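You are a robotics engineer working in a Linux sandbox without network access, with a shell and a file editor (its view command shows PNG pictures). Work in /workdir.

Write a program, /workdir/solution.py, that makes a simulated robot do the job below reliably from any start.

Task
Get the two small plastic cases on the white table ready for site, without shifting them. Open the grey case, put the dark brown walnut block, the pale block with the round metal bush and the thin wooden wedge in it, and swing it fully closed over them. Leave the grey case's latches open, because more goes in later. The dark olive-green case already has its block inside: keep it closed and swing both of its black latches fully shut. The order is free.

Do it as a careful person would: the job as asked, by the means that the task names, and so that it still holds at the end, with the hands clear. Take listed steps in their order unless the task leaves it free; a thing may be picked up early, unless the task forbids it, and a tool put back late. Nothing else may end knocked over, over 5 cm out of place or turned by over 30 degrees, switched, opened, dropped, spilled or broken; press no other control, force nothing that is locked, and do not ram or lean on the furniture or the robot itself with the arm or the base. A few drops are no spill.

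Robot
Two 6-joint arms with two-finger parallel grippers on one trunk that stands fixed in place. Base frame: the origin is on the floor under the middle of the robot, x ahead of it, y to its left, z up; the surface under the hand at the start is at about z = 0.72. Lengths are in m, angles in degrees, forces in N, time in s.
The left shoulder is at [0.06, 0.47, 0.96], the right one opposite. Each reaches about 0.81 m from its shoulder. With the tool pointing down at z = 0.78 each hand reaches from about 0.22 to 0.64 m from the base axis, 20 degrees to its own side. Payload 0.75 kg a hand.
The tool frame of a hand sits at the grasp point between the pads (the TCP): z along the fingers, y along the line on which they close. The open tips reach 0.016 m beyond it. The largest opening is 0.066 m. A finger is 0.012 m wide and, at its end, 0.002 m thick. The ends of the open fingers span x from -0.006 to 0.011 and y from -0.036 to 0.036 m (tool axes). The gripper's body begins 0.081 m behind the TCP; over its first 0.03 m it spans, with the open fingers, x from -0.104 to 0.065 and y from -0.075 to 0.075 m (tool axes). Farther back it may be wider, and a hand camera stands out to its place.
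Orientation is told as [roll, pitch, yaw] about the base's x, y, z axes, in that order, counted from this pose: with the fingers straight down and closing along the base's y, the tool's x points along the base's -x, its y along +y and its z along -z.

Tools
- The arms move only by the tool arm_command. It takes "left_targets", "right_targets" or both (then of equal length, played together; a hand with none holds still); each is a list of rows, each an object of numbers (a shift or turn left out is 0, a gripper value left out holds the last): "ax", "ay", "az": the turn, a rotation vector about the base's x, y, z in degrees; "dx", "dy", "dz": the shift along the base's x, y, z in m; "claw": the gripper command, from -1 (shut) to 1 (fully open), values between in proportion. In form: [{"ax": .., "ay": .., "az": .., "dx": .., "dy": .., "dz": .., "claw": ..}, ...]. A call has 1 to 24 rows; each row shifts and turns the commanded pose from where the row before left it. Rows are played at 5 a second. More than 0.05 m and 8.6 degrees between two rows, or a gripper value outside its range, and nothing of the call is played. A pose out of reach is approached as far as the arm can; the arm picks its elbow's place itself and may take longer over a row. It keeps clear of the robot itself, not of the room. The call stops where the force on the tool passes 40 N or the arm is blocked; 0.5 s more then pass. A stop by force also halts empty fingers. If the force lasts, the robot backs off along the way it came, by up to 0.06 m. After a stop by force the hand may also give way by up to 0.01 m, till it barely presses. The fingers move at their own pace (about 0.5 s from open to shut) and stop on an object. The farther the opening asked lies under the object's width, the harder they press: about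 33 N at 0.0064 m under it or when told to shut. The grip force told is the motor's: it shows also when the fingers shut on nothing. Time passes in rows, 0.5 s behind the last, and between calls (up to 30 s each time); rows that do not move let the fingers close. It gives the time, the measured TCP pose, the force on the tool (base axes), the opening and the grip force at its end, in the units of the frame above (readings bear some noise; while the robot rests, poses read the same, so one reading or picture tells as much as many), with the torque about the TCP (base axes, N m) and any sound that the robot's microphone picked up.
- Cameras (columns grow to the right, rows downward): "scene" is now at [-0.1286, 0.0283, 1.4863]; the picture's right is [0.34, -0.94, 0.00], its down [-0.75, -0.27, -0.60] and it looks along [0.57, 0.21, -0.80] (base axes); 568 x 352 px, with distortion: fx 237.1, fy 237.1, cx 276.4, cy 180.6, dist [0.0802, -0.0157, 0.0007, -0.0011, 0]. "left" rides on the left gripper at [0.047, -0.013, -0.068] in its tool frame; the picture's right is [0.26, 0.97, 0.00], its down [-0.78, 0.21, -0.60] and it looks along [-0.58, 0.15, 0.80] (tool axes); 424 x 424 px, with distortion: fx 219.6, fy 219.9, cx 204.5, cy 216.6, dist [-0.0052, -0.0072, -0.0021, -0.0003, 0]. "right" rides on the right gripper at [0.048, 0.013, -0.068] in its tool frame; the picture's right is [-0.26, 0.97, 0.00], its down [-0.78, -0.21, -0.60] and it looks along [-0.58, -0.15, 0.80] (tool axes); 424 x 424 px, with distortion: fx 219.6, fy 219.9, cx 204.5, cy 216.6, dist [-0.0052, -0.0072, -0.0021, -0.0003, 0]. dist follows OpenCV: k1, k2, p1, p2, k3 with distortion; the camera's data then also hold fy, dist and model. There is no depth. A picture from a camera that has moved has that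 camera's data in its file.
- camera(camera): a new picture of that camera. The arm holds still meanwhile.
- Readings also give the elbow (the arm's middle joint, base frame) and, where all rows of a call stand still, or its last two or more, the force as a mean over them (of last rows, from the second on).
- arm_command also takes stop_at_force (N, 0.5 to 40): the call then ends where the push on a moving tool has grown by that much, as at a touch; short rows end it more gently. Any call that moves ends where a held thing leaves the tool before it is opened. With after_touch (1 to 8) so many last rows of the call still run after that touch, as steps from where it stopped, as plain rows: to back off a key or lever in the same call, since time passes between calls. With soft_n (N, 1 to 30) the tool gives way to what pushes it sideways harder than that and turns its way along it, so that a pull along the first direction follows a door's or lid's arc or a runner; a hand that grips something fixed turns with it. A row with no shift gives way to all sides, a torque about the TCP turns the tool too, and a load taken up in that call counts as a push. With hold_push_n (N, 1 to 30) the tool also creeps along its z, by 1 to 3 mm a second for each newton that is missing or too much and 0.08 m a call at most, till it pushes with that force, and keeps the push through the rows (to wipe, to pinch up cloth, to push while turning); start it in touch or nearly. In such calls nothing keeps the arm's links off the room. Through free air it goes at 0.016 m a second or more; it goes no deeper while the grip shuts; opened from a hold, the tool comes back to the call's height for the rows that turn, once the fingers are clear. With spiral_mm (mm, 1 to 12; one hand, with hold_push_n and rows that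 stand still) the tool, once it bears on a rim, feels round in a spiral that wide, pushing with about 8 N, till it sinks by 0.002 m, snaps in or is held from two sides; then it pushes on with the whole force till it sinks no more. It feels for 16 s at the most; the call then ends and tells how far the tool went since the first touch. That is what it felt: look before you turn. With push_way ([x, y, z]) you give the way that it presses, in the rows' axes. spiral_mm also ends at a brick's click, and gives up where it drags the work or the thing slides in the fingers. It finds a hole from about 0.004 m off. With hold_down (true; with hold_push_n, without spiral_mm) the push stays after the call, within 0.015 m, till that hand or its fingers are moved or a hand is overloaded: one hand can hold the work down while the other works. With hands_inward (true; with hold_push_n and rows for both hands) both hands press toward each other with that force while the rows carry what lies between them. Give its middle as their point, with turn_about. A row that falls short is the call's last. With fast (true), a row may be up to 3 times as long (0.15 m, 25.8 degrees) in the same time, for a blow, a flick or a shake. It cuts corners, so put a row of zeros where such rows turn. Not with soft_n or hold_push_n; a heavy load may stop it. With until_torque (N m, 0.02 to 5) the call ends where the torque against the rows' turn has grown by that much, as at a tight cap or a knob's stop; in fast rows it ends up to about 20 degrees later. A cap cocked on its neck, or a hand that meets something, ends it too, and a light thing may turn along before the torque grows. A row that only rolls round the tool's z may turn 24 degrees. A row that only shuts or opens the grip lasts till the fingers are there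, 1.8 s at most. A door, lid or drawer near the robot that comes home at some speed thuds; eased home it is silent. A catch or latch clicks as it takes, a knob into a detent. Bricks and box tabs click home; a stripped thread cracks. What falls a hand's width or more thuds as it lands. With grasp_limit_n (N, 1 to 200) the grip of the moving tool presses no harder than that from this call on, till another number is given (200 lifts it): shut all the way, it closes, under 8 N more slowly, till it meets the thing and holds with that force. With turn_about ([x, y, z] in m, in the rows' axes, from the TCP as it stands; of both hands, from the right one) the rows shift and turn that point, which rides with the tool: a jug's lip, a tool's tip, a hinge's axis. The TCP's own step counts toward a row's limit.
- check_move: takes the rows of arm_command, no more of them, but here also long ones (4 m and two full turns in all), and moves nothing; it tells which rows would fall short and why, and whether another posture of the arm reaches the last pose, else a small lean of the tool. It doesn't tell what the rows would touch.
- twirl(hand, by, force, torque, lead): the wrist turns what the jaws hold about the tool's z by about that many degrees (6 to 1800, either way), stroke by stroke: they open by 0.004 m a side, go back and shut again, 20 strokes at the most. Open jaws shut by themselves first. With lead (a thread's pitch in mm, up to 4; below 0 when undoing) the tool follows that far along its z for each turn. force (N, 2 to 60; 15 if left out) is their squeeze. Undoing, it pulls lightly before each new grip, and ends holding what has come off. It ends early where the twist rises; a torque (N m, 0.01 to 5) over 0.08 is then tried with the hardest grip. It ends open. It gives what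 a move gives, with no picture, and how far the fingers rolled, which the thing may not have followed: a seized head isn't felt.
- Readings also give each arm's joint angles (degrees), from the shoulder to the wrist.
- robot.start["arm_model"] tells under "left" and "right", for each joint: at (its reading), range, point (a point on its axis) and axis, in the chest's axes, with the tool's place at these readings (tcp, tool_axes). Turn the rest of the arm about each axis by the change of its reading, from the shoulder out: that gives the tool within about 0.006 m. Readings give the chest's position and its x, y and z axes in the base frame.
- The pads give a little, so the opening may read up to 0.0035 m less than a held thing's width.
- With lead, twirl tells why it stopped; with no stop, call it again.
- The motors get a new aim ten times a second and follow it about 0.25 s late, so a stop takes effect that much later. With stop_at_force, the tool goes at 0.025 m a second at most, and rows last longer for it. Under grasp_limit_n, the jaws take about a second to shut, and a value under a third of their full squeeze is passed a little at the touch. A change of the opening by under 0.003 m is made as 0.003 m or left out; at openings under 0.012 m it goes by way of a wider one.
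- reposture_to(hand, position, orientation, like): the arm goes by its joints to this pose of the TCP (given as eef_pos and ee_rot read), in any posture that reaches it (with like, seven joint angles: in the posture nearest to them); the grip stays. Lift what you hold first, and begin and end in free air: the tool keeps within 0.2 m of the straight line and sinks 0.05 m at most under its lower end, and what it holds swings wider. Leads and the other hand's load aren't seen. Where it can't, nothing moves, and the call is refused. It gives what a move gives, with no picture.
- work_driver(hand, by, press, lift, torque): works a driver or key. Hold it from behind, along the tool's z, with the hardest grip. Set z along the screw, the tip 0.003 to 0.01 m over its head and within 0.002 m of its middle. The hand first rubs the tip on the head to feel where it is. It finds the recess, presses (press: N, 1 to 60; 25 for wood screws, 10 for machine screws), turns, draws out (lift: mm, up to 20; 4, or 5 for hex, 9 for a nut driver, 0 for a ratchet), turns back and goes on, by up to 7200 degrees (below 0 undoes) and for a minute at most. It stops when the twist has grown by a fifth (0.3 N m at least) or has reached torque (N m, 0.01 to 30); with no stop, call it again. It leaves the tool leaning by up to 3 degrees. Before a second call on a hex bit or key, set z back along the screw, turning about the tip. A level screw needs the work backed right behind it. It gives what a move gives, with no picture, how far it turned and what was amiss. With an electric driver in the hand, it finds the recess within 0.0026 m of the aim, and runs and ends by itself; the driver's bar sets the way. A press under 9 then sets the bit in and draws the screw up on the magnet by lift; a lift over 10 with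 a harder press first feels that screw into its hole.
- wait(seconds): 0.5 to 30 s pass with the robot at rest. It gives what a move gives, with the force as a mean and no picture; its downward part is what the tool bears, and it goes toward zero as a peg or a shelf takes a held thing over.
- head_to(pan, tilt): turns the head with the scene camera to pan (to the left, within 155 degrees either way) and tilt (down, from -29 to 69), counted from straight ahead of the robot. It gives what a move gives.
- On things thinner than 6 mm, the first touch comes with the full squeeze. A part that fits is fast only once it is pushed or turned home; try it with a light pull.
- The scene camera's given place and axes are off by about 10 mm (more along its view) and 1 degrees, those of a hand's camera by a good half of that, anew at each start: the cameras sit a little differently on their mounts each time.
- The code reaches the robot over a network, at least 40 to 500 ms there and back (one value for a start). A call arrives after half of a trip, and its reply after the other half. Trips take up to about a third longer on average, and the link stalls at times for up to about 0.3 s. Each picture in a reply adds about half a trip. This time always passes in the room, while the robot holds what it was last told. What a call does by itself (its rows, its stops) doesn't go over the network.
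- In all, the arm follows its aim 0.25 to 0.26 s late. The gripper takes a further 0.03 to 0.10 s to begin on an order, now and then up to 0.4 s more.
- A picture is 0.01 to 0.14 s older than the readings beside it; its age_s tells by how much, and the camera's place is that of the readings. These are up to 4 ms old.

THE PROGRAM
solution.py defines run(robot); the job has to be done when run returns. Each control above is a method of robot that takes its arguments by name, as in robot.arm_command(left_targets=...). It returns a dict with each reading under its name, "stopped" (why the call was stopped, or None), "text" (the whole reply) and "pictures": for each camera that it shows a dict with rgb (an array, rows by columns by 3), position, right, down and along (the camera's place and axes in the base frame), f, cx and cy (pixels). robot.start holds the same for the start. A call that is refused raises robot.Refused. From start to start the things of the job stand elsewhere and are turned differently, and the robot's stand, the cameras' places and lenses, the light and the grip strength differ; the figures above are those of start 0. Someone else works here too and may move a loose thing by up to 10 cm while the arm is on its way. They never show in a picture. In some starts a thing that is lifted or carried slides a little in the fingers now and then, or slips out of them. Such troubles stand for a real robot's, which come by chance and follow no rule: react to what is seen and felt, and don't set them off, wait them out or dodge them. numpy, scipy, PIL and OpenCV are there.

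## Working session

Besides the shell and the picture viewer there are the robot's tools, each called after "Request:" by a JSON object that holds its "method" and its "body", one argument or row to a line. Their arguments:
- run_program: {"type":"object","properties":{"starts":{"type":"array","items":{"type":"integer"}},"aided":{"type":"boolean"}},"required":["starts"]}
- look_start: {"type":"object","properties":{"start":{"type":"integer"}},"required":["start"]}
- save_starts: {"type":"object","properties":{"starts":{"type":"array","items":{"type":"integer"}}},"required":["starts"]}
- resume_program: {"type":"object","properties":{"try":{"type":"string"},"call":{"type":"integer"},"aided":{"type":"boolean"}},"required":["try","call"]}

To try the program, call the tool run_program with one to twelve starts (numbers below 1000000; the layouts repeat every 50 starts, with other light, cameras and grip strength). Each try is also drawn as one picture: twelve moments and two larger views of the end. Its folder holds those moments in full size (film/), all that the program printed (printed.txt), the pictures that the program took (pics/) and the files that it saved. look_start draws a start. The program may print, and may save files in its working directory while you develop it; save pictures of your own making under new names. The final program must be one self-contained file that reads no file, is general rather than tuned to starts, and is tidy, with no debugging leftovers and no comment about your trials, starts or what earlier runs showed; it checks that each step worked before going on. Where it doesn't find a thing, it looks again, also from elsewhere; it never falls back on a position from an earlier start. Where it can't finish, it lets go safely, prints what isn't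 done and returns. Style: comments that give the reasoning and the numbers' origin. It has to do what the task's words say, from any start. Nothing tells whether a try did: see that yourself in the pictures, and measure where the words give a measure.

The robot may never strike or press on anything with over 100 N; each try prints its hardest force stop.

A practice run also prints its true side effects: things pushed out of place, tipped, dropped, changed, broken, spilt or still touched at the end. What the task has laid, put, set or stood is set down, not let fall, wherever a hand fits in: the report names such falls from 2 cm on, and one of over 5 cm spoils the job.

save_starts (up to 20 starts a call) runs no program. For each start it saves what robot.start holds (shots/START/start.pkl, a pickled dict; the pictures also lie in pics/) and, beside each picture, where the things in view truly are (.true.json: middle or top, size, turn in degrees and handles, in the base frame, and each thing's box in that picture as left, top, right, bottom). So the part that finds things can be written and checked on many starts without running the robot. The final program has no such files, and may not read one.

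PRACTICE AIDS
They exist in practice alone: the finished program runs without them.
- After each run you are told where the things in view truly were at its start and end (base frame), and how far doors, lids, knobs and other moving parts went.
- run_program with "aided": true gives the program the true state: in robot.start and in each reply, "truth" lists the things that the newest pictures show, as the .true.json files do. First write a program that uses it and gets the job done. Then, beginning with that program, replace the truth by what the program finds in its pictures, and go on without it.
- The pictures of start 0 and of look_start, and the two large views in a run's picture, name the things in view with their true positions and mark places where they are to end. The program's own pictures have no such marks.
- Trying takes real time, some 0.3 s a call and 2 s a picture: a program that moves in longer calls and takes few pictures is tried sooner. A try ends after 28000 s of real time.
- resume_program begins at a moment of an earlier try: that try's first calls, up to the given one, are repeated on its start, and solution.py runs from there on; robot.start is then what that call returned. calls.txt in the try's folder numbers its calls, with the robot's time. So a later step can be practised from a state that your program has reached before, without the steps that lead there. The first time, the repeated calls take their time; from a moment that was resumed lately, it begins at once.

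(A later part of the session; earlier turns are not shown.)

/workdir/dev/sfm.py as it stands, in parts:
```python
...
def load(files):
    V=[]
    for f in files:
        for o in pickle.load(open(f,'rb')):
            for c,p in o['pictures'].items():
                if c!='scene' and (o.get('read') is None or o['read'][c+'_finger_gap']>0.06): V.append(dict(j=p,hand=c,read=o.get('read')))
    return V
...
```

```bash
cd /workdir && cat src/60_plan.py src/70_job.py
```

```text
# ---------------------------------------------------------------- planning

CARRY = 0.095       # a lift that takes a piece from the table or the case's floor 0.02 m over the rim


def hand_at(pose, gap):
    return moved(hand(round(gap, 3)), *pose)


def forearm_at(arm, q):
    points = arm.forward(q)[2]
    along = unit(points[3] - points[4])
    side = unit(cross(UP, along))
    return [FOREARM.moved(points[4], np.c_[along, side, cross(along, side)])]


def strain(arm, pose):
    """How awkward a pose is: 0 if easy, 1 with the arm nearly straight or the wrist's axes in line, inf if out of reach."""
    q = arm.solve(pose)
    if q is None:
        return np.inf
    elbow, wrist = np.degrees(q[[2, 4]])
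    return np.inf if elbow < 12 or wrist < 6 else max((35 - elbow) / 23, (20 - wrist) / 14, 0)


def rest_frame(piece):
    """Axes along, across and up for the face that a piece lies on, in its own frame, and its half sizes along them."""
    rest = max((about("x", angle) for angle in (0, 90, 180, 270)), key=lambda r: (piece.pose[1] @ r)[2, 2])
    return rest, np.abs(rest.T @ piece.size) / 2


class Grasp:
    """A way to hold a piece: the tool's pose in the piece's frame, the width held, and what that costs."""

    def __init__(self, hold, width, depth, cost):
        self.hold, self.width, self.cost = hold, width, cost
        self.depth = depth                                  # of the fingertips under the piece's top
        self.gap = min(width + 0.016, FULL_GAP)             # on the way in
        self.release = min(width + 0.008, FULL_GAP)
        self.room = self.spot = None                        # filled in by best_grasp


def grasps(piece):
    """All grasps that are worth a try, the best first: upright, deep and at the centre of mass."""
    rest, half = rest_frame(piece)
    thin = piece.name == "wedge"
    every = []
    for offset, tilt, height, flip in itertools.product(np.arange(-48, 49, 6) / 1000, range(-40, 41, 10),
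                                                        (0.003,) if thin else (0.010, 0.020), (0, 180)):
        along = piece.middle + offset
        if -half[0] + 0.011 < along < (0.005 if thin else half[0] - 0.011):     # the wedge's thin end is too low
            axes = about("y", tilt) @ about("z", flip) @ TOOL_DOWN
            tip = np.array([along + (0 if thin else 0.016 * axes[0, 2]), 0, height - half[2]])
            every.append(Grasp((rest @ (tip - axes @ FINGERTIP), rest @ axes), 2 * half[1], 2 * half[2] - height,
                               (offset / 0.02) ** 2 + (tilt / 30) ** 2 + (height > 0.012)))
    if piece.name == "bushed block" and piece.pose[1][2, 2] > 0.9:
        for yaw in range(0, 360, 30):       # by the rim of its bush, if there is no room beside it
            axes = about("z", yaw) @ TOOL_DOWN
            every.append(Grasp((np.array([0, 0, 0.026]) - axes @ FINGERTIP, axes), 0.028, 0.018, 4))
    return sorted(every, key=lambda grasp: grasp.cost)


def spots(piece, case, others):
    """Places on the case's floor, 8 mm clear of its walls and the others, as (cost, pose), the cheapest first."""
    (rest, half), thin = rest_frame(piece), piece.name == "wedge"
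    grid = np.stack(np.meshgrid(np.arange(-0.255, -0.03, 0.006), np.arange(-0.075, 0.076, 0.006)), -1).reshape(-1, 2)
    found = []
    for yaw in (0, 180, 90, 270):
        extent = np.abs(about("z", yaw) @ half)[:2]
        low, high = grid - extent, grid + extent
        room = np.minimum(low - INSIDE[:, 0], INSIDE[:, 1] - high).min(1)
        for solid in others:
            corners = case.local(solid.corners)[:, :2]
            room = np.minimum(room, np.maximum(corners.min(0) - high, low - corners.max(0)).max(1))
        axes = case.frame[1] @ about("z", yaw) @ rest.T
        found += [(np.sum(((spot - piece.home) / 0.02) ** 2) + 3 * (yaw % 180 > 0) + 2 * (yaw == 180 and thin),
                   (case.at(np.r_[spot, FLOOR + half[2]]), axes)) for spot in grid[room > 0.008]]
    return sorted(found, key=lambda spot: spot[0])


def squeeze(room, enough):
    """The cost of having less room than enough."""
    return np.inf if room < 0.001 else 8 * max(1 - room / enough, 0) ** 2 + (room < enough)


def best_spot(arm, hold, gap, free, obstacles, limit=np.inf):
    """The cheapest of the free spots that the hand, holding a piece so, can go down to: (cost, pose)."""
    best, tried = (limit, None), 0
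    for cost, spot in free:
        if cost >= best[0] or tried > 60:
            break
        tool = joined(spot, hold)
        wrist = tool[0] - 0.2 * tool[1][:, 2]
        if np.linalg.norm(wrist - arm.points[1]) > 0.605:   # the arm's length from shoulder to wrist
            continue
        tried += 1
        room = clearance(hand_at(tool, gap), obstacles)
        if cost + squeeze(room, 0.012) < best[0]:
            room = min(room, *(clearance(hand_at(raised(tool, rise), gap), obstacles) for rise in (0.05, CARRY)))
            cost += squeeze(room, 0.012) + 2 * max(strain(arm, tool), strain(arm, raised(tool, CARRY)))
            best = min(best, (cost, spot), key=lambda option: option[0])
    return best


def best_grasp(arm, piece, free, obstacles, banned=()):
    """The grasp that serves best both for picking the piece up and for setting it down, or None."""
    best, bush = (np.inf, None), piece.solids()[1:]
    for grasp in grasps(piece):
        if not free or grasp.cost + free[0][0] >= best[0]:
            break
        tool = joined(piece.pose, grasp.hold)
        if any(np.linalg.norm(tool[0] - place) < 0.015 for place in banned):
            continue
        room = clearance(hand_at(tool, grasp.gap), obstacles)
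        if grasp.cost + squeeze(room, 0.008) >= best[0] or clearance(hand_at(tool, grasp.gap), bush) < 0.006:
            continue
        awkward = max(strain(arm, pose) for pose in (tool, backed(tool, 0.07), raised(tool, CARRY)))
        if awkward == np.inf:
            continue
        room = min(room, clearance(forearm_at(arm, arm.solve(tool)), obstacles),
                   *(clearance(hand_at(backed(tool, length), grasp.gap), obstacles) for length in (0.02, 0.045, 0.07)),
                   *(clearance(hand_at(raised(tool, rise), grasp.width), obstacles) for rise in (0.015, 0.03, 0.05, 0.08)))
        cost = grasp.cost + squeeze(room, 0.008) + 2 * awkward
        if cost + free[0][0] < best[0]:
            more, spot = best_spot(arm, grasp.hold, grasp.release, free, obstacles, best[0] - cost)
            if spot is not None:
                grasp.room, grasp.spot = room, spot
                best = cost + more, grasp
    return best[1]


# ---------------------------------------------------------------- the job

# Tool places and [roll, pitch, yaw] for the first look over the table. They turn each joint both
# ways, which the calibration needs. The last of each list is where that hand waits.
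SURVEY = {
    "left": [((0.33, 0.25, 1.00), (0, 15, -15)), ((0.44, 0.25, 0.96), (0, 25, -15)), ((0.44, 0.36, 0.96), (0, 12, -50)),
             ((0.32, 0.36, 1.05), (-15, 5, -30)), ((0.27, 0.28, 0.93), (0, -12, 0)), ((0.30, 0.14, 0.97), (12, 5, 15)),
             ((0.38, 0.12, 0.96), (15, 5, 45)), ((0.33, 0.12, 1.04), (0, 12, -20)), ((0.30, 0.36, 1.02), (0, 10, 0))],
    "right": [((0.33, -0.09, 1.02), (0, 12, 15)), ((0.40, -0.12, 0.97), (0, 18, 15)), ((0.42, -0.24, 0.98), (0, 12, 50)),
              ((0.32, -0.24, 1.07), (15, 5, 30)), ((0.26, -0.12, 0.95), (0, -12, 0)), ((0.28, -0.02, 0.99), (-5, 5, -15)),
              ((0.34, 0.00, 0.98), (8, -5, -40)), ((0.30, -0.32, 1.02), (0, 10, 20))]}
LID_OPEN = 82       # the lid's weight is over the hinge here, and it is still clear of what stands behind


def waiting_pose(arm):
    place, angles = SURVEY[arm.side][-1]
    return np.array(place), tool_axes(*angles)


def lever(case, point, slope, swing=0.0, gap=FULL_GAP):
    """The tool's pose that has its lower fingertip at a point of the case's frame.

    The jaws stand one over the other and point at the hinge, sloping down by that many degrees.
    """
    axes = about("z", swing) @ about("y", slope - 90) @ about("z", -90) @ TOOL_DOWN
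    tip = FINGERTIP - [0, np.sign(axes[2, 1]) * gap / 2, 0]
    return joined(case.frame, (point - axes @ tip, axes))


class Job:
    def __init__(self, robot):
        self.robot = robot
        self.left, self.right = Arm(robot, "left"), Arm(robot, "right")
        self.grey, self.olive = Case("grey case", 74), Case("olive case", 113)
        self.pieces, self.clutter = pieces(), []

    # ------------------------------------------------------------ getting about

    def obstacles(self, without=None):
        things = [self.grey, self.olive] + [piece for piece in self.pieces if piece.pose is not None]
        return self.clutter + [solid for thing in things if thing is not without for solid in thing.solids()]

    def travel(self, arm, goal, carried=None, claw=None):
        """Go to a pose by the lowest way that stays 0.02 m clear of things, or as clear as its ends are."""
        obstacles = self.obstacles(carried) + [TABLE_TOP]
        load = carried.solids(joined(inverted(arm.pose), carried.pose)) if carried else []

        def room(pose, q):
            return clearance(hand_at(pose, max(arm.gap, claw or 0)) + moved(load, *pose) + forearm_at(arm, q), obstacles)

        start, end = arm.pose, arm.solve(goal)
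        if end is None or room(goal, end) < 0.003:
            raise Trouble(f"the {arm.side} hand can't get to {goal[0].round(3)}")
        enough = min(0.02, room(start, arm.q + arm.offsets) - 0.002, room(goal, end) - 0.002)
        for height, nearer in itertools.product((0, 0.86, 0.90, 0.95, 1.0), (0, 0.08)):
            over = [(np.maximum(pose[0], height * UP - [0, 9, 0]) - [nearer, 0, 0], pose[1]) for pose in (start, goal)]
            way = arm.way(*over, goal)
            if way and all(room(*step) >= enough for step in way):
                arm.go(*[pose for pose, _ in way], claw=claw)
                return
        raise Trouble(f"the {arm.side} hand finds no clear way to {goal[0].round(3)}")

    def views_of(self, arm, point, directions, distance=0.17):
        """Pictures of a point from those of the directions (roll, pitch, yaw) that are open to the hand."""
        views = []
        for angles in directions:
            try:
                self.travel(arm, backed((point, tool_axes(*angles)), distance), claw=FULL_GAP)
            except Trouble:
                continue
            views.append(arm.look())
        return views

    # ------------------------------------------------------------ finding things

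    def survey(self):
        """Calibrate both arms and find the cases and the pieces."""
        arms = [self.left, self.right]
        views = [View(arm, self.robot.start["pictures"][arm.side]) for arm in arms]
        self.right.go(waiting_pose(self.right), claw=FULL_GAP)
        for arm in arms:
            for place, angles in SURVEY[arm.side]:
                arm.go((np.array(place), tool_axes(*angles)), pace=0.04, claw=FULL_GAP)
                views.append(arm.look())
        weights = [fit_mount(arm, [view for view in views if view.arm is arm]) for arm in arms]
        for view in views:
            view.locate()
        share, doubts = adjust_bundle(arms, views, weights)
        note("calibration", round(share, 2), np.round(doubts, 4))
        for arm in arms:
            arm.white = table_white([view for view in views if view.arm is arm])
        for case in (self.grey, self.olive):
            fits = [self.fit_case(case, views, guess, 0.006) for guess in case_guesses(views, case, 3)]
            case.state, strength = self.fit_case(case, views, max(fits, key=lambda found: found[1])[0], 0.002)
            note(case.name, case.state.round(4), round(strength, 2))
        self.clutter = tall_things(views, [self.grey, self.olive])
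        own = [view for view in views if view.arm is self.left]
        for piece in self.pieces[::-1]:
            strength, piece.pose = find_piece(own, piece, self.obstacles(piece))
            note(piece.name, piece.pose, round(strength, 2))
        self.views = views

    def fit_case(self, case, views, guess, spread):
        return fit(views, lambda state: case.put(state).solids(), guess, [spread, spread, min(spread, 0.003), 300 * spread])

    def refit_case(self, case, views):
        """Correct a case's place from near views, which share the arm's present error."""
        state, strength = self.fit_case(case, views, case.state, 0.003)
        note("refit", case.name, ((state - case.state) * [1000, 1000, 1000, 1]).round(1), round(strength, 2))
        case.state = state

    def lid_angle(self, case, views, guesses, spread):
        fits = [fit(views, lambda state: case.put(lid=state[0]).lid_solids(), [guess], [spread]) for guess in guesses]
        note("lid", [(round(a[0], 1), round(b, 2)) for a, b in fits])
        return max(fits, key=lambda found: found[1])[0][0]

    # ------------------------------------------------------------ the grey lid

    def open_lid(self):
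        arm, case = self.left, self.grey

        def under_lip(angle, out=0.0):
            return lever(case, about("y", angle) @ [-0.2885 - out, 0, 0.001 + 0.006 * min(angle / 5, 1)],
                         np.interp(angle, [20, LID_OPEN], [35, 18]))

        self.travel(arm, backed(under_lip(0, 0.012), 0.08), claw=FULL_GAP)
        views = [arm.look()]
        arm.reach(backed(under_lip(0, 0.012), 0.03), 0.002)
        self.refit_case(case, views + [arm.look()])
        arm.reach(under_lip(0, 0.014), 0.0008, pace=0.01)
        arm.go(under_lip(0), pace=0.004)
        angles = [0, 4, 12, 22, 34, 46, 58, 68, 76, LID_OPEN]
        for first, last in zip(angles, angles[1:]):
            arm.go(*[under_lip(angle) for angle in np.linspace(first, last, 5)[1:]], pace=0.008)
        arm.go(backed(under_lip(LID_OPEN), 0.03), pace=0.006)
        arm.go(backed(under_lip(LID_OPEN), 0.10))
        case.lid = self.lid_angle(case, [arm.look()], (LID_OPEN, 0), 4)

    # ------------------------------------------------------------ the pieces

    def is_packed(self, piece):
        """Whether a piece was last seen between the grey case's walls and low enough for the lid."""
        if piece.pose is None:
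            return False
        corners = self.grey.local(np.vstack([solid.corners for solid in piece.solids()]))
        within = (corners[:, :2] > INSIDE[:, 0] - 0.006) & (corners[:, :2] < INSIDE[:, 1] + 0.006)
        return within.all() and corners[:, 2].max() < 0.012

    def free_spots(self, piece):
        others = [other.solids() if self.is_packed(other) else other.at_home(self.grey)
                  for other in self.pieces if other is not piece]
        return spots(piece, self.grey, sum(others, []))

    def choose(self, loose):
        """The next piece and its grasp: in the order of the list, but one that a neighbour cramps may wait."""
        options = []
        for piece in loose:
            grasp = best_grasp(self.left, piece, self.free_spots(piece), self.obstacles(piece), piece.banned)
            if grasp:
                neighbours = [solid for other in loose if other is not piece for solid in other.solids()]
                if grasp.room > 0.006 and grasp.cost < 3 or clearance(piece.solids(), neighbours) >= 0.03:
                    return piece, grasp
                options.append((piece, grasp))
        if not options:
            raise Trouble("there is no room to grasp the " + loose[0].name)
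        return options[0]

    def pick(self, piece, grasp):
        arm = self.left
        self.travel(arm, backed(joined(piece.pose, grasp.hold), 0.07), claw=grasp.gap)
        for length, spread in ((0.07, 0.005), (grasp.depth + 0.012, 0.002)):
            arm.reach(backed(joined(piece.pose, grasp.hold), length), 0.002, pace=0.015)
            strength, pose = fit_piece([arm.look()], piece, piece.pose, [spread, spread, 0.002, 0, 0, 600 * spread], self.obstacles(piece))
            note("near", piece.name, pose, ((pose[0] - piece.pose[0]) * 1000).round(1), round(strength, 2), truth_of(piece))
            if strength < 0.3:
                raise Trouble(f"the {piece.name} isn't where it was")
            piece.pose = pose
        tool = joined(piece.pose, grasp.hold)
        arm.reach(backed(tool, grasp.depth + 0.005), 0.0008, pace=0.006)
        for length in (grasp.depth - 0.007, 0):
            arm.go(backed(tool, length), pace=0.006)
            note("down", ((arm.pose[0] - backed(tool, length)[0]) @ tool[1] * 1000).round(1), arm.force)
        arm.grip(0)
        note("gap", arm.gap, arm.reply["left_grasp_force"], ((arm.pose[0] - tool[0]) @ tool[1] * 1000).round(1))
        hold = joined(inverted(piece.pose), arm.pose)
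        arm.go(raised(tool, CARRY), pace=0.015)
        return hold

    def refit_hold(self, piece, hold):
        """See how the piece sits in the fingers: it can slide along the pads and swing about their axis."""
        arm = self.left
        view = arm.look()

        def held(state):
            return joined(joined((view.tcp, view.tool), (state[:3], about("y", state[3]))), inverted(hold))

        state, strength = fit([view], lambda state: piece.solids(held(state)), np.zeros(4), [0.004, 0.0007, 0.004, 4], (), piece.colour)
        piece.pose = held(state)
        note("in hand", (state * [1000, 1000, 1000, 1]).round(1), round(strength, 2), "gap", arm.gap, piece.pose, truth_of(piece))
        return joined(inverted(piece.pose), (view.tcp, view.tool))

    def pack(self, piece, grasp):
        arm = self.left
        note("pack", piece.name, "cost", round(grasp.cost, 1), "room", round(grasp.room * 1000), "hold", (grasp.hold[0] * 1000).round())
        hold = self.refit_hold(piece, self.pick(piece, grasp))
        mark(self)
        _, spot = best_spot(arm, hold, grasp.release, self.free_spots(piece), self.obstacles(piece))
        self.travel(arm, raised(joined(spot, hold), CARRY), piece)
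        hold = self.refit_hold(piece, hold)
        tool = joined(spot, hold)
        arm.reach(raised(tool, CARRY), 0.002)
        for height, pace in ((0.04, 0.015), (0.012, 0.01), (-0.003, 0.004)):
            arm.go(raised(tool, height), pace=pace)
            note("down", ((arm.pose[0] - raised(tool, height)[0]) * 1000).round(1), arm.force)
        arm.grip(grasp.release)
        arm.go(raised(tool, 0.04), pace=0.01)
        arm.go(raised(tool, CARRY))
        strength, piece.pose = fit_piece([arm.look()], piece, spot, [0.004, 0.004, 0.003, 0, 0, 3], self.obstacles(piece))
        note("set", piece.pose, ((piece.pose[0] - spot[0]) * 1000).round(1), round(strength, 2), truth_of(piece))

    def pack_all(self):
        for _ in range(3):
            loose = [piece for piece in self.pieces if not self.is_packed(piece)]
            if not loose:
                return
            self.pack(*self.choose(loose))
            mark(self)
```

```bash
cd /workdir && cat dev/spy.py dev/build.py dev/e2.py dev/e3.py dev/lib.py; ls runs/019_start0 runs/020_start0; cat runs/019_start0/notes.txt
```

```text
import pickle, time
np.set_printoptions(suppress=True, linewidth=200)
T0 = time.process_time()
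def fmt(x):
    if isinstance(x, tuple) and len(x) == 2 and getattr(x[1], 'shape', 0) == (3, 3):
        return f"{(x[0]*1000).round(1)} yaw {np.degrees(np.arctan2(x[1][1,0],x[1][0,0])):.1f} tilt {np.degrees(np.arccos(np.clip(x[1][2,2],-1,1))):.1f}"
    return str(x)
def note(*a): print(f"[{SPY.clock:.0f} c{SPY.calls}]", *map(fmt, a), file=open('notes.txt', 'a'))
def brief(T, names):
    T = T['things'] if isinstance(T, dict) else T
    return ' | '.join(f"{t['name'][:5]+t['name'][-4:]} " + (f"{t['now']}" if 'now' in t else f"{(np.array(t['centre'])*1000).round().astype(int)} {t.get('yaw')} {t.get('tilt')}") for t in T if any(n in t['name'] for n in names) and 'inside' not in t['name'])
WATCH = ['pull jig']
def note_truth(arm, target, cam='scene'):
    p, R = arm.pose
    s = f"err {((p-target[0])*1000).round(1)} {np.degrees(turn_between(target[1],R)).round(1)} F {arm.force} gap {arm.gap}"
    if 'truth' in SPY.start: s += ' ' + brief(SPY.camera(camera=cam)['truth'], WATCH)
    note('   ', s)
def truth_of(piece): return 'TRUE ' + brief(getattr(SPY, 'truth', []), {'wedge': ['oak wedge'], 'bushed block': ['bush'], 'walnut block': ['rough walnut']}[piece.name])
class Spy:
    truth = []
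    def __init__(s, robot): s.robot, s.start, s.Refused, s.calls, s.clock, s.log = robot, robot.start, robot.Refused, 0, 0, []
    def __getattr__(s, name):
        def call(**kw):
            o = getattr(s.robot, name)(**kw); s.calls += 1; s.clock = o.get('clock', s.clock)
            if 'truth' in o and name == 'camera': s.truth = o['truth']
            if o.get('stopped'): note('STOPPED', o['stopped'][:150])
            if o.get('heard'): note('HEARD', o['heard'])
            return o
        return call
VIEWS = []
_init = View.__init__
def _keep(self, arm, picture):
    _init(self, arm, picture); VIEWS.append((SPY.calls, arm.side, picture, self.q, self.gap))
View.__init__ = _keep
MOVES = []
_move = Arm.move
def _logged(self, *poses, **kw):
    q0, sag = self.q.copy(), self.sag.copy(); r = _move(self, *poses, **kw)
    MOVES.append(dict(call=SPY.calls, side=self.side, q0=q0, q1=self.q.copy(), cmd=self.inverse(*self.command, self.q)[0], want=self.inverse(*poses[-1], self.q + self.offsets)[0] - self.offsets, sag=sag, n=len(poses), err=self.pose[0] - poses[-1][0], F=self.force, T=self.reply[self.side + '_wrist_torque'], gap=self.gap, kw=kw, r=r))
    return r
Arm.move = _logged
def state_of(job):
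    return dict(arms={a.side: {k: getattr(a, k) for k in ('offsets', 'mount', 'white', 'sag', 'lead', 'slack', 'command', 'nominal_mount', 'at', 'points', 'axes', 'tcp', 'tool', 'limits')} for a in (job.left, job.right)},
                cases=[(c.state, c.lid, c.latches) for c in (job.grey, job.olive)], pieces=[p.pose for p in job.pieces], clutter=[c.corners for c in job.clutter])
STATES = {}
def mark(job): STATES[SPY.calls] = copy.deepcopy(state_of(job)); note('mark')
def restore(robot, folder, call):
    start, states, _ = pickle.load(open(f'/workdir/runs/{folder}/log.pkl', 'rb')); S = states[call]
    now = robot.start; robot.start = start; job = Job(robot); robot.start = now
    for a in (job.left, job.right):
        a.__dict__.update(S['arms'][a.side])
        if a.side + '_eef_pos' in now: a.note(now)
        else: a.note(robot.wait(seconds=0.5))
    for c, v in zip((job.grey, job.olive), S['cases']): c.state, c.lid, c.latches = v
    for p, v in zip(job.pieces, S['pieces']): p.pose = v
    job.clutter = [Solid(c, 0.01) for c in S['clutter']]; robot.calls = call
    return job
def run(robot):
    global SPY
    SPY = Spy(robot)
    try: main(SPY)
    except Exception:
        import traceback; note(traceback.format_exc(limit=-4)); print(traceback.format_exc()[-150:])
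    pickle.dump((robot.start, STATES, VIEWS), open('log.pkl', 'wb')); pickle.dump(MOVES, open('moves.pkl', 'wb')); print('cpu', round(time.process_time() - T0))
import glob,sys
parts=[open(f).read() for f in sorted(glob.glob('/workdir/src/*.py'))]
parts+=[open(f).read() for f in sys.argv[1:]]
open('/workdir/solution.py','w').write(''.join(parts))
def main(robot):
    job = Job(robot); job.survey(); mark(job)
    job.open_lid(); mark(job)
    job.pack_all()
def main(robot):
    a = Arm(robot, 'left'); b = Arm(robot, 'right'); b.go(waiting_pose(b))
    for pose in [(np.array([0.308, 0.12, 0.83]), tool_axes(0, 0, -79)), (np.array([0.31, 0.27, 0.84]), tool_axes(0, 10, 85)), (np.array([0.30, 0.36, 0.84]), tool_axes(0, 0, 150)), (np.array([0.30, 0.02, 0.84]), tool_axes(0, 0, 10))]:
        a.go(*[p for p, q in a.way(raised(a.pose, 0.03), raised(pose, 0.08))])
        a.reach(raised(pose, 0.07), 0.002); a.reach(raised(pose, 0.04), 0.002, pace=0.015); a.reach(raised(pose, 0.033), 0.0008, pace=0.006)
        a.go(raised(pose, 0.021), pace=0.006); a.go(pose, pace=0.006)
import glob,pickle,json,sys,time,os
sys.path.insert(0,'/workdir/dev')
for f in sorted(glob.glob('/workdir/src/*.py')): exec(compile(open(f).read(),f,'exec'))
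from ov import grid
np.set_printoptions(suppress=True,linewidth=180)
class Fake:
    def __init__(s,start): s.start=start
def load6(s,run='006'):
    start,log=pickle.load(open(f'/workdir/runs/{run}_start{s}/log.pkl','rb'))
    r=Fake(start);arms={h:Arm(r,h) for h in('left','right')}
    V=[View(arms[h],start['pictures'][h]) for h in arms]
    for h,o,p in log:
        if h=='scene': continue
        arms[h].note(o);V.append(View(arms[h],p))
    return start,list(arms.values()),V
def truth(s):
    T={}
    for c in ['scene','left','right']:
        for t in json.load(open(f'/workdir/shots/{s}/pics/000_{c}.true.json'))['things']:
            n=t['name']
            if 'latch' in n: n=('olive ' if t['pivot'][2]>0.78 else 'grey ')+n
            T[n]=t
    return T
S6=[0,2,3,6,7,8,11,22]
def start_of(s): return pickle.load(open(f'/workdir/shots/{s}/start.pkl','rb'))
def arms_of(s,f='/workdir/dev/mounts2.pkl'):
    M=pickle.load(open(f,'rb'));r=Fake(start_of(s));A={}
    for h in('left','right'):
        a=Arm(r,h);a.mount=M[s,h][0];a.offsets=M[s,h][3];A[h]=a
    return A
def load_pic(A,f,gap=0.066):
    j=json.load(open(f+'.json')); j['rgb']=cv2.imread(f+'.png')[...,::-1]
    a=A[f.split('_')[-1]]; place,axes=camera_pose(j); tool=axes@a.nominal_mount[1].T; p=place-tool@a.nominal_mount[0]
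    q=np.radians(a.robot.start[a.side+'_joint angles'])[a.JOINTS]; p0,R0=a.forward(q)[:2]; sp=turn_between(R0,tool)
    for k in np.linspace(0,1,9)[1:]: q,ok=a.inverse(p0+(p-p0)*k,turn(sp*k)@R0,q)
    a.q=q;a.gap=gap; return View(a,j)
def wire(v,segs,S=3,crop=None,gamma=0.5,col=(0,0,255)):
    im=cv2.resize(v.rgb[...,::-1],None,fx=S,fy=S,interpolation=cv2.INTER_CUBIC); im=(255*(im/255.)**gamma).astype(np.uint8)
    for a,b in segs:
        px=(v.project(np.linspace(a,b,6))+.5)*S-.5
        cv2.polylines(im,[(px*16).round().astype(np.int32)],False,col,1,cv2.LINE_AA,4)
    if crop: im=im[crop[1]*S:crop[3]*S,crop[0]*S:crop[2]*S]
    return im
def box_segs(lo,hi,o=0):
    C=np.array([[(lo,hi)[i][0],(lo,hi)[j][1],(lo,hi)[k][2]] for i in(0,1) for j in(0,1) for k in(0,1)])+o
    return [(C[a],C[b]) for a in range(8) for b in range(a) if bin(a^b).count('1')==1]
def tri(obs):
    N=np.zeros((3,3));r=np.zeros(3)
    for v,px in obs:
        w=unit(v.local_rays([px])[0]@v.axes.T);P=np.eye(3)-np.outer(w,w);N+=P;r+=P@v.place
    X=np.linalg.solve(N,r);return X,[np.linalg.norm(v.project(X)-px).round(1) for v,px in obs]
def dots(v,solids,others=[],S=3,gamma=0.5,im=None,col=(0,0,255)):
    if im is None:
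        im=cv2.resize(v.rgb[...,::-1],None,fx=S,fy=S,interpolation=cv2.INTER_CUBIC); im=(255*(im/255.)**gamma).astype(np.uint8)
    sh,ol=visible_edges(v,solids,others); P=np.vstack([s.points for s in solids])
    for p,o in zip((v.project(P[sh])+.5)*S-.5,ol[sh]): cv2.circle(im,tuple((p*16).round().astype(int).tolist()),18,col if o else (0,255,0),-1,cv2.LINE_AA,4)
    return im
def crop_to(im,v,P,S,size):
    c=((v.project(P).mean(0))*S).astype(int); x=np.clip(c[0]-size[0]//2,0,im.shape[1]-size[0]); y=np.clip(c[1]-size[1]//2,0,im.shape[0]-size[1]); return im[y:y+size[1],x:x+size[0]]
def true_case(s,grey=True):
    T=truth(s); c=Case('grey',74) if grey else Case('olive',113); pre='grey ' if grey else 'olive '
    h=np.array(T['pull jig case lid' if grey else 'hinge jig case lid']['pivot']); l=np.array(T[pre+'left latch']['pivot']); r=np.array(T[pre+'right latch']['pivot']); m=(l+r)/2
    yaw=np.degrees(np.arctan2(h[1]-m[1],h[0]-m[0])); c.state=np.r_[h,yaw]; return c
def cal6(s):
    start,arms,V=load6(s); M=pickle.load(open('/workdir/dev/mounts2.pkl','rb'))
    for a in arms: a.mount=M[s,a.side][0]; a.offsets=M[s,a.side][3]
    for v in V: v.locate()
    for a in arms: a.white=table_white([v for v in V if v.arm is a])
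    return start,arms,V
TN=['oak wedge','bushed block','rough walnut block']
def true_pieces(s):
    T=truth(s); P=pieces()
    for p,n in zip(P,TN): p.pose=(np.array(T[n]['centre']),about('z',T[n]['yaw']))
    return P
def load_run(folder,call=None):
    start,states,raw=pickle.load(open(f'/workdir/runs/{folder}/log.pkl','rb'))
    if not states or call is not None and not isinstance(call,int): states=pickle.load(open(f'/workdir/runs/{call}/log.pkl','rb'))[1]; call=None
    S=states[call or max(states)]; job=Job(Fake(start_of(int(folder.split('start')[1])) if 'arm_model' not in start else start))
    for a in (job.left,job.right): a.__dict__.update(S['arms'][a.side])
    for c,v in zip((job.grey,job.olive),S['cases']): c.state,c.lid,c.latches=v
    for p,v in zip(job.pieces,S['pieces']): p.pose=v
    job.clutter=[Solid(c,0.01) for c in S['clutter']]; V={}
    for n,side,pic,q,gap in raw:
        a=getattr(job,side); a.q=q; a.gap=gap; V[n if n else side]=View(a,pic)
    return job,V
def note(*a): print(*a)
def sheet(ims,cols,f='/workdir/dev/m1.png'):
    h=max(i.shape[0] for i in ims); w=max(i.shape[1] for i in ims); ims=[np.pad(i,((0,h-i.shape[0]),(0,w-i.shape[1]),(0,0))) for i in ims]; ims+=[ims[0]*0]*(-len(ims)%cols)
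    cv2.imwrite(f,np.vstack([np.hstack(ims[k:k+cols]) for k in range(0,len(ims),cols)]))
runs/019_start0:
calls.txt
film
film.png
log.pkl
moves.pkl
notes.txt
pics
printed.txt
solution.py

runs/020_start0:
calls.txt
film
film.png
log.pkl
moves.pkl
notes.txt
pics
printed.txt
solution.py
[40 c35] calibration 0.94 [0.0008 0.0008]
[40 c35] grey case [0.6858 0.2543 0.7941 0.3323] 0.62
[40 c35] olive case [ 0.6952 -0.0426  0.8323 -0.32  ] 0.57
[40 c35] walnut block [413.5 458.  740.9] yaw 151.8 tilt 0.0 0.77
[40 c35] bushed block [312.5 267.3 740.9] yaw 84.5 tilt 0.0 0.49
[40 c35] wedge [306.2 120.2 729.2] yaw 101.6 tilt 0.0 0.59
[40 c35] mark
[67 c40] refit grey case [ 3.2 -0.8 -0.5 -0.4] 0.58
[99 c58] lid [(np.float64(82.0), 0.46), (np.float64(0.0), 0.0)]
[99 c58] mark
[99 c58] pack wedge cost 0.0 room 16 hold [-18.   0.  10.]
[105 c61] near wedge [308.2 121.2 729.2] yaw 101.3 tilt 0.0 [2.1 1.  0. ] 0.52 TRUE oak wedge [303 121 729] 101.0 0
[106 c63] near wedge [308.7 121.3 729.2] yaw 101.3 tilt 0.0 [ 0.5  0.1 -0. ] 0.54 TRUE oak wedge [303 121 729] 101.0 0
[113 c69] down [-4.3  1.7 -2.3] [0.6 0.6 5.1]
[115 c70] down [ 5.3 -1.5  2.6] [-0.7  1.5  5.8]
[116 c71] gap 0.0289 32.5 [ 5.4 -2.   3.5]
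[118 c73] in hand [-0.2 -1.   0.3 -1.3] 0.55 gap 0.0289 [312.8 112.9 825.7] yaw 100.6 tilt 2.4 TRUE oak wedge [308 113 826] 101.0 1
[118 c73] mark
[126 c76] in hand [-0.4 -0.  -0.3  1. ] 0.65 gap 0.0289 [540.6 219.4 826.8] yaw -0.1 tilt 1.2 TRUE oak wedge [535 222 825] 0.0 1
[129 c78] down [-2.3  2.4  0.8] [ 4.3 -0.2  4.8]
[130 c79] down [ 0.2 -0.9  0.2] [-15.4   8.8   5. ]
[132 c80] down [ 2.4 -1.1  5.7] [-10.3   5.5  10.3]
[136 c84] set [544.9 220.3 737. ] yaw 0.7 tilt 0.0 [ 2.9 -0.3  2.5] 0.68 TRUE oak wedge [540 222 736] 1.0 1
[136 c84] mark
[136 c84] pack bushed block cost 0.2 room 8 hold [-3.  0.  6.]
[153 c89] near bushed block [313.1 267.  740.2] yaw 84.8 tilt 0.0 [ 0.6 -0.4 -0.6] 0.43 TRUE bushelock [309 268 741] 85.0 1 | brassbush 0.0
[155 c91] near bushed block [313.2 267.1 740.5] yaw 84.6 tilt 0.0 [0.2 0.2 0.3] 0.44 TRUE bushelock [309 268 741] 85.0 1 | brassbush 0.0
[162 c97] down [-1.  -0.3 -0.2] [ 1.4 -3.4  7. ]
[163 c98] down [ 0.5  0.2 -1.1] [ 1.6 -3.3  5.7]
[165 c99] gap 0.0593 33.1 [ 0.2  0.3 -0.5]
[167 c101] in hand [-0.8  1.6 -0.4 -0.9] 0.35 gap 0.0593 [313.6 267.2 832.3] yaw 84.7 tilt 0.9 TRUE bushelock [310 269 832] 85.0 1 | brassbush 0.0
[167 c101] mark
[175 c104] in hand [0.1 0.1 0.1 0. ] 0.38 gap 0.0593 [468.8 275.  837.4] yaw -0.2 tilt 1.7 TRUE bushelock [464 275 837] 0.0 3 | brassbush 0.0
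[178 c106] down [-1.3  1.2 -0.6] [ 1.5 -1.6  3.8]
[180 c107] down [ 1.3 -0.7  1.7] [-5.9  1.6  4.7]
[181 c108] down [ 1.2 -1.5  5.2] [-9.3  6.  12.8]
[186 c112] set [470.3 272.6 745.5] yaw -0.7 tilt 0.0 [ 0.2 -2.  -0. ] 0.44 TRUE bushelock [466 273 747] 0.0 0 | brassbush 0.0
[186 c112] mark
[186 c112] pack walnut block cost 0.5 room 23 hold [9. 0. 5.]
[193 c115] near walnut block [413.9 457.2 742.1] yaw 152.0 tilt 0.0 [ 0.4 -0.7  1.2] 0.72 TRUE roughlock [409 458 740] -28.0 0
[195 c117] near walnut block [414.7 457.2 742.1] yaw 152.1 tilt 0.0 [0.7 0.  0. ] 0.74 TRUE roughlock [409 458 740] -28.0 0
[197 c119] down [0.4 0.1 0.1] [ 3.8 -0.5  6.6]
[199 c120] down [ 1.3  0.3 -0.4] [ 3.7 -1.4  5.8]
[200 c121] gap 0.0595 32.9 [1.4 0.5 0.1]
[203 c123] in hand [-0.1  1.5  0.2  0.5] 0.64 gap 0.0595 [418.6 456.4 833.2] yaw 151.7 tilt 0.5 TRUE roughlock [413 457 831] -29.0 0
[203 c123] mark
[211 c126] in hand [-0.2 -0.1 -0.  -0.1] 0.6 gap 0.0595 [594.  275.9 831. ] yaw 0.2 tilt 3.4 TRUE roughlock [590 278 829] -180.0 3
[218 c132] down [-1.4  1.3  2.1] [ 3.1 -1.   4. ]
[220 c133] down [ 1.  -1.2  1.5] [-12.2   4.1   2.5]
[222 c134] down [ 1.  -0.4  5.3] [-19.3   6.8   8.4]
[226 c138] set [598.2 275.2 747.8] yaw -0.7 tilt 0.0 [2.1 0.7 2.2] 0.64 TRUE roughlock [593 277 746] 180.0 0
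[226 c138] mark
```

View /workdir/runs/019_start0/film.png

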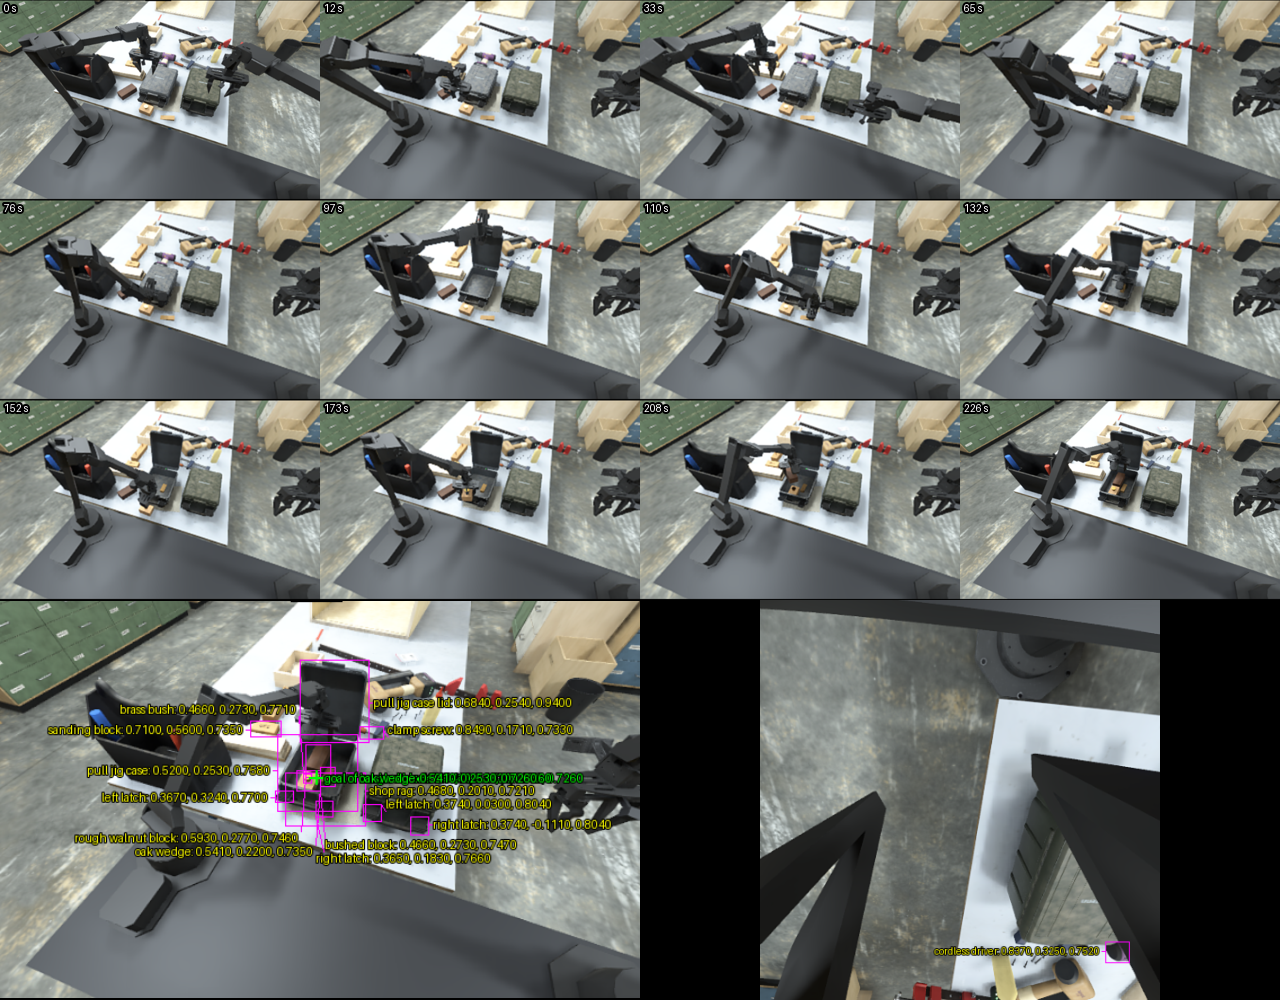

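```bash
cd /workdir && cat runs/019_start10/notes.txt; cat runs/019_start0/printed.txt; python3 -c "
import json
for t in json.load(open('shots/0/pics/000_scene.true.json'))['things']: print(t)
"
```

```text
[51 c35] calibration 0.9 [0.0007 0.0007]
[51 c35] grey case [0.6829 0.2595 0.7938 0.8113] 0.59
[51 c35] olive case [ 0.6959 -0.0373  0.8327  0.3637] 0.55
[51 c35] walnut block [404.3 405.  740. ] yaw -0.2 tilt 0.0 0.74
[51 c35] bushed block [301.4 290.9 739.3] yaw 111.9 tilt 0.0 0.47
[51 c35] wedge [306.3 144.8 727.6] yaw 93.4 tilt 0.0 0.54
[51 c35] mark
[82 c39] refit grey case [-1.2 -1.7 -1.2 -0.2] 0.56
[113 c53] lid [(np.float64(81.9), 0.42), (np.float64(0.0), 0.0)]
[113 c53] mark
[113 c53] pack wedge cost 0.1 room 13 hold [-24.   0.  10.]
[120 c56] near wedge [306.3 145.1 728.6] yaw 93.5 tilt 0.0 [0.1 0.3 1. ] 0.46 TRUE oak wedge [305 144 729] 93.0 0
[122 c58] near wedge [306.2 144.9 729.4] yaw 93.6 tilt 0.0 [-0.1 -0.2  0.8] 0.5 TRUE oak wedge [305 144 729] 93.0 0
[126 c60] down [-1.1 -0.1  0.6] [-6.9 11.   4.8]
[127 c61] down [ 0.3  0.4 -0.5] [-5.3  7.2  7.2]
[129 c62] gap 0.0288 32.9 [-0.3  1.1  0. ]
[132 c64] in hand [ 1.2  0.6 -0.7 -1.5] 0.52 gap 0.0288 [308.1 144.5 822. ] yaw 93.4 tilt 0.7 TRUE oak wedge [307 143 821] 93.0 1
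[132 c64] mark
[140 c67] in hand [ 0.1  0.1 -0.4 -0. ] 0.59 gap 0.0288 [532.2 221.5 827.2] yaw 0.7 tilt 1.6 TRUE oak wedge [531 219 826] 1.0 1
[145 c70] down [-2.  -0.4  2.7] [ 3.3 -1.8  4. ]
[147 c71] down [1.1 0.5 0.8] [-11.4   5.7   4.7]
[149 c72] down [ 2.9 -1.   6.4] [-7.7  6.  10.4]
[154 c76] set [537.4 220.6 737.1] yaw 1.0 tilt 0.0 [ 2.4 -2.7  3.5] 0.63 TRUE oak wedge [537 218 736] 1.0 0
[154 c76] mark
[154 c76] pack bushed block cost 4 room 10 hold [ 4.  0. 42.]
[173 c81] near bushed block [300.5 290.8 739. ] yaw 112.1 tilt 0.0 [-0.9 -0.1 -0.4] 0.41 TRUE bushelock [301 290 741] -69.0 1 | brassbush 0.0
[176 c84] near bushed block [300.4 290.9 740.1] yaw 111.7 tilt 0.0 [-0.1  0.1  1.2] 0.39 TRUE bushelock [301 290 741] -69.0 1 | brassbush 0.0
[180 c86] down [ 0.3 -1.1  0.5] [ 2.3 -1.1  6.8]
[181 c87] down [-0.3  1.5 -0.3] [ 1.4 -1.   7.1]
[183 c88] gap 0.0272 32.9 [-0.5  1.7  0.4]
[186 c90] in hand [-1.3  0.7  0.3  0.4] 0.4 gap 0.0272 [302.8 290.8 832. ] yaw 112.3 tilt 0.4 TRUE bushelock [303 290 832] -68.0 2 | brassbush 0.0
[186 c90] mark
[194 c93] in hand [ 0.4  0.2 -0.3 -0.2] 0.42 gap 0.0272 [462.  274.4 837. ] yaw 0.3 tilt 1.8 TRUE bushelock [462 271 837] -180.0 3 | brassbush -0.0
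[198 c95] down [-2.1  1.3 -0.1] [ 2.6 -0.9  5.6]
[200 c96] down [-0.4  1.1  0.9] [ 1.2 -2.2  4.2]
[202 c97] down [ 1.3 -0.4  4.6] [-3.4  3.  12.7]
[207 c101] set [463.5 275.1 745.8] yaw 0.5 tilt 0.0 [ 1.1 -1.5  1.3] 0.5 TRUE bushelock [464 273 747] -180.0 0 | brassbush 0.0
[207 c101] mark
[207 c101] pack walnut block cost 4.4 room 8 hold [-39.   0.  15.]
[221 c105] near walnut block [409.6 404.8 739.8] yaw -0.0 tilt 0.0 [ 5.3 -0.2 -0.2] 0.31 TRUE roughlock [340 404 740] -1.0 0
[223 c107] near walnut block [409.8 404.7 739.6] yaw 0.1 tilt 0.0 [ 0.2 -0.2 -0.2] 0.35 TRUE roughlock [340 404 740] -1.0 0
[228 c110] down [-0.7 -0.  -0.2] [-9.2  1.6  6.5]
[230 c111] down [1.7 1.1 0.2] [-4.7  0.1  7.3]
[232 c112] gap 0.0595 32.9 [2.4 0.5 0.7]
[234 c114] in hand [3.  0.3 0.6 0.8] 0.22 gap 0.0595 [408.  404.6 830.4] yaw -0.6 tilt 1.1 TRUE roughlock [335 405 832] -2.0 1
[234 c114] mark
[239 c116] in hand [3.1 0.  0.8 0.3] 0.14 gap 0.0595 [585.1 282.6 831.1] yaw 0.4 tilt 0.6 TRUE roughlock [508 280 832] -1.0 1
[244 c119] down [ 1.4  0.7 11.5] [ 4.  -0.5  7.7]
[246 c120] down [ 0.2 -1.4 -1. ] [-15.4   7.7   6.5]
[248 c121] down [ 2.6 -3.1 13.3] [-3.8 -1.3 19.5]
[254 c125] set [582.4 286.8 744.5] yaw 9.9 tilt 0.0 [-0.   3.  -0.1] 0.13 TRUE roughlock [511 280 778] 2.0 32
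[254 c125] mark
cpu 23
{'name': 'rough walnut block', 'centre': [0.409, 0.458, 0.74], 'size': [0.13, 0.06, 0.04], 'yaw': -28.0, 'tilt': 0, 'foot_top_z': [0.72, 0.76], 'box': [208, 146, 244, 177]}
{'name': 'bushed block', 'centre': [0.309, 0.268, 0.741], 'size': [0.08, 0.06, 0.04], 'yaw': 85.0, 'tilt': 1, 'foot_top_z': [0.72, 0.761], 'box': [246, 181, 273, 206]}
{'name': 'left latch', 'centre': [0.374, 0.03, 0.804], 'handles': [[0.351, 0.03, 0.805]], 'moves': 'turns', 'axis': [0.0, -1.0, 0.0], 'pivot': [0.402, 0.03, 0.796], 'now': 70.0, 'shut_open': [0.0, 70.0], 'box': [322, 180, 338, 195]}
{'name': 'right latch', 'centre': [0.374, -0.111, 0.804], 'handles': [[0.351, -0.111, 0.804]], 'moves': 'turns', 'axis': [0.0, -1.0, 0.0], 'pivot': [0.402, -0.111, 0.795], 'now': 70.0, 'shut_open': [0.0, 70.0], 'box': [364, 191, 380, 207]}
{'name': 'oak wedge', 'centre': [0.303, 0.121, 0.729], 'size': [0.09, 0.03, 0.018], 'yaw': 101.0, 'tilt': 0, 'foot_top_z': [0.72, 0.738], 'box': [284, 204, 310, 214]}
{'name': 'left latch', 'centre': [0.364, 0.324, 0.765], 'handles': [[0.34, 0.324, 0.765]], 'moves': 'turns', 'axis': [0.01, -1.0, 0.0], 'pivot': [0.391, 0.324, 0.756], 'now': 70.0, 'shut_open': [0.0, 70.0], 'box': [244, 168, 260, 181]}
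{'name': 'brass bush', 'centre': [0.308, 0.268, 0.765], 'moves': 'slides', 'axis': [0.02, 0.0, -1.0], 'now': 0.0, 'shut_open': [0.0, 0.016], 'box': [255, 184, 263, 192]}
{'name': 'pull jig case lid', 'centre': [0.537, 0.255, 0.815], 'handles': [[0.392, 0.254, 0.804]], 'moves': 'turns', 'axis': [-0.01, 1.0, 0.0], 'pivot': [0.683, 0.256, 0.795], 'now': -0.0, 'shut_open': [0.0, 105.0], 'box': [247, 114, 316, 173]}
{'name': 'hinge jig case lid', 'centre': [0.548, -0.04, 0.854], 'handles': [[0.402, -0.04, 0.843]], 'moves': 'turns', 'axis': [0.0, 1.0, 0.0], 'pivot': [0.693, -0.04, 0.833], 'now': -0.0, 'shut_open': [0.0, 105.0], 'box': [325, 118, 393, 188]}
{'name': 'right latch', 'centre': [0.365, 0.183, 0.765], 'handles': [[0.341, 0.183, 0.765]], 'moves': 'turns', 'axis': [0.01, -1.0, 0.0], 'pivot': [0.392, 0.183, 0.756], 'now': 70.0, 'shut_open': [0.0, 70.0], 'box': [280, 177, 295, 191]}
{'name': 'pull jig case', 'centre': [0.519, 0.255, 0.757], 'size': [0.21, 0.321, 0.072], 'yaw': -90.0, 'tilt': 0, 'foot_top_z': [0.721, 0.794], 'box': [246, 130, 316, 186]}
{'name': 'shop rag', 'centre': [0.468, 0.201, 0.721], 'corners': [[0.332, 0.31, 0.721], [0.373, 0.054, 0.721], [0.613, 0.09, 0.721], [0.572, 0.345, 0.721]], 'top_z': 0.722, 'own_corners': [[0.613, 0.09, 0.721], [0.572, 0.345, 0.721], [0.332, 0.31, 0.721], [0.373, 0.054, 0.721]], 'lies_open': 1.0, 'box': [254, 152, 324, 198]}
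{'name': 'hinge jig case', 'centre': [0.529, -0.04, 0.776], 'size': [0.21, 0.321, 0.112], 'yaw': -90.0, 'tilt': 0, 'foot_top_z': [0.72, 0.833], 'box': [320, 124, 389, 206]}
{'name': 'nut driver', 'centre': [0.335, 0.629, 0.853], 'size': [0.03, 0.03, 0.245], 'yaw': 90.0, 'tilt': 0, 'foot_top_z': [0.731, 0.976], 'box': [150, 113, 161, 137]}
{'name': 'battery pack', 'centre': [0.712, 0.31, 0.758], 'size': [0.112, 0.074, 0.06], 'yaw': 90.0, 'tilt': 87, 'foot_top_z': [0.719, 0.796], 'box': [280, 111, 297, 119]}
```

```bash
cd /workdir && grep -rh "HEARD\|heard" runs/*/notes.txt runs/*/printed.txt | sort | uniq -c | head -20; grep -rl "click" runs/*/*.txt | head; grep -rh "STOPPED" runs/*/notes.txt | head; cat dev/e1.py | head -60
```

```text
      1 ['heard: thud']
runs/014_start0/printed.txt
def run(robot):
    L=Arm(robot,'left');R=Arm(robot,'right')
    R.move((np.array([0.30,-0.32,1.05]),tool_axes(0,10,20)))
    rng=np.random.default_rng(1); log=[]
    def mv(p,A,**k):
        a=L.command; L.move((p,A),**k); log.append((a,L.command,L.q.copy(),L.force,k))
    for big in range(9):
        p=rng.uniform([0.32,0.15,0.96],[0.52,0.38,1.0]); r=rng.uniform([-15,-35,-100],[15,10,80]); A=tool_axes(*r)
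        mv(p,A)
        for k in range(8):
            d=rng.normal(size=3)*rng.choice([0.003,0.008,0.02]); d[2]=np.clip(p[2]+d[2],0.94,1.05)-p[2]
            if k%4==0: d=np.array([0,0,-0.02]) if p[2]>0.96 else np.array([0,0,0.02])
            p=p+d
            if k%4==3: A=turn(rng.normal(size=3)*0.05)@A
            mv(p,A,pace=0.01,rest=int(rng.choice([0,2])))
    pickle.dump((robot.start,log),open('log.pkl','wb'))
```

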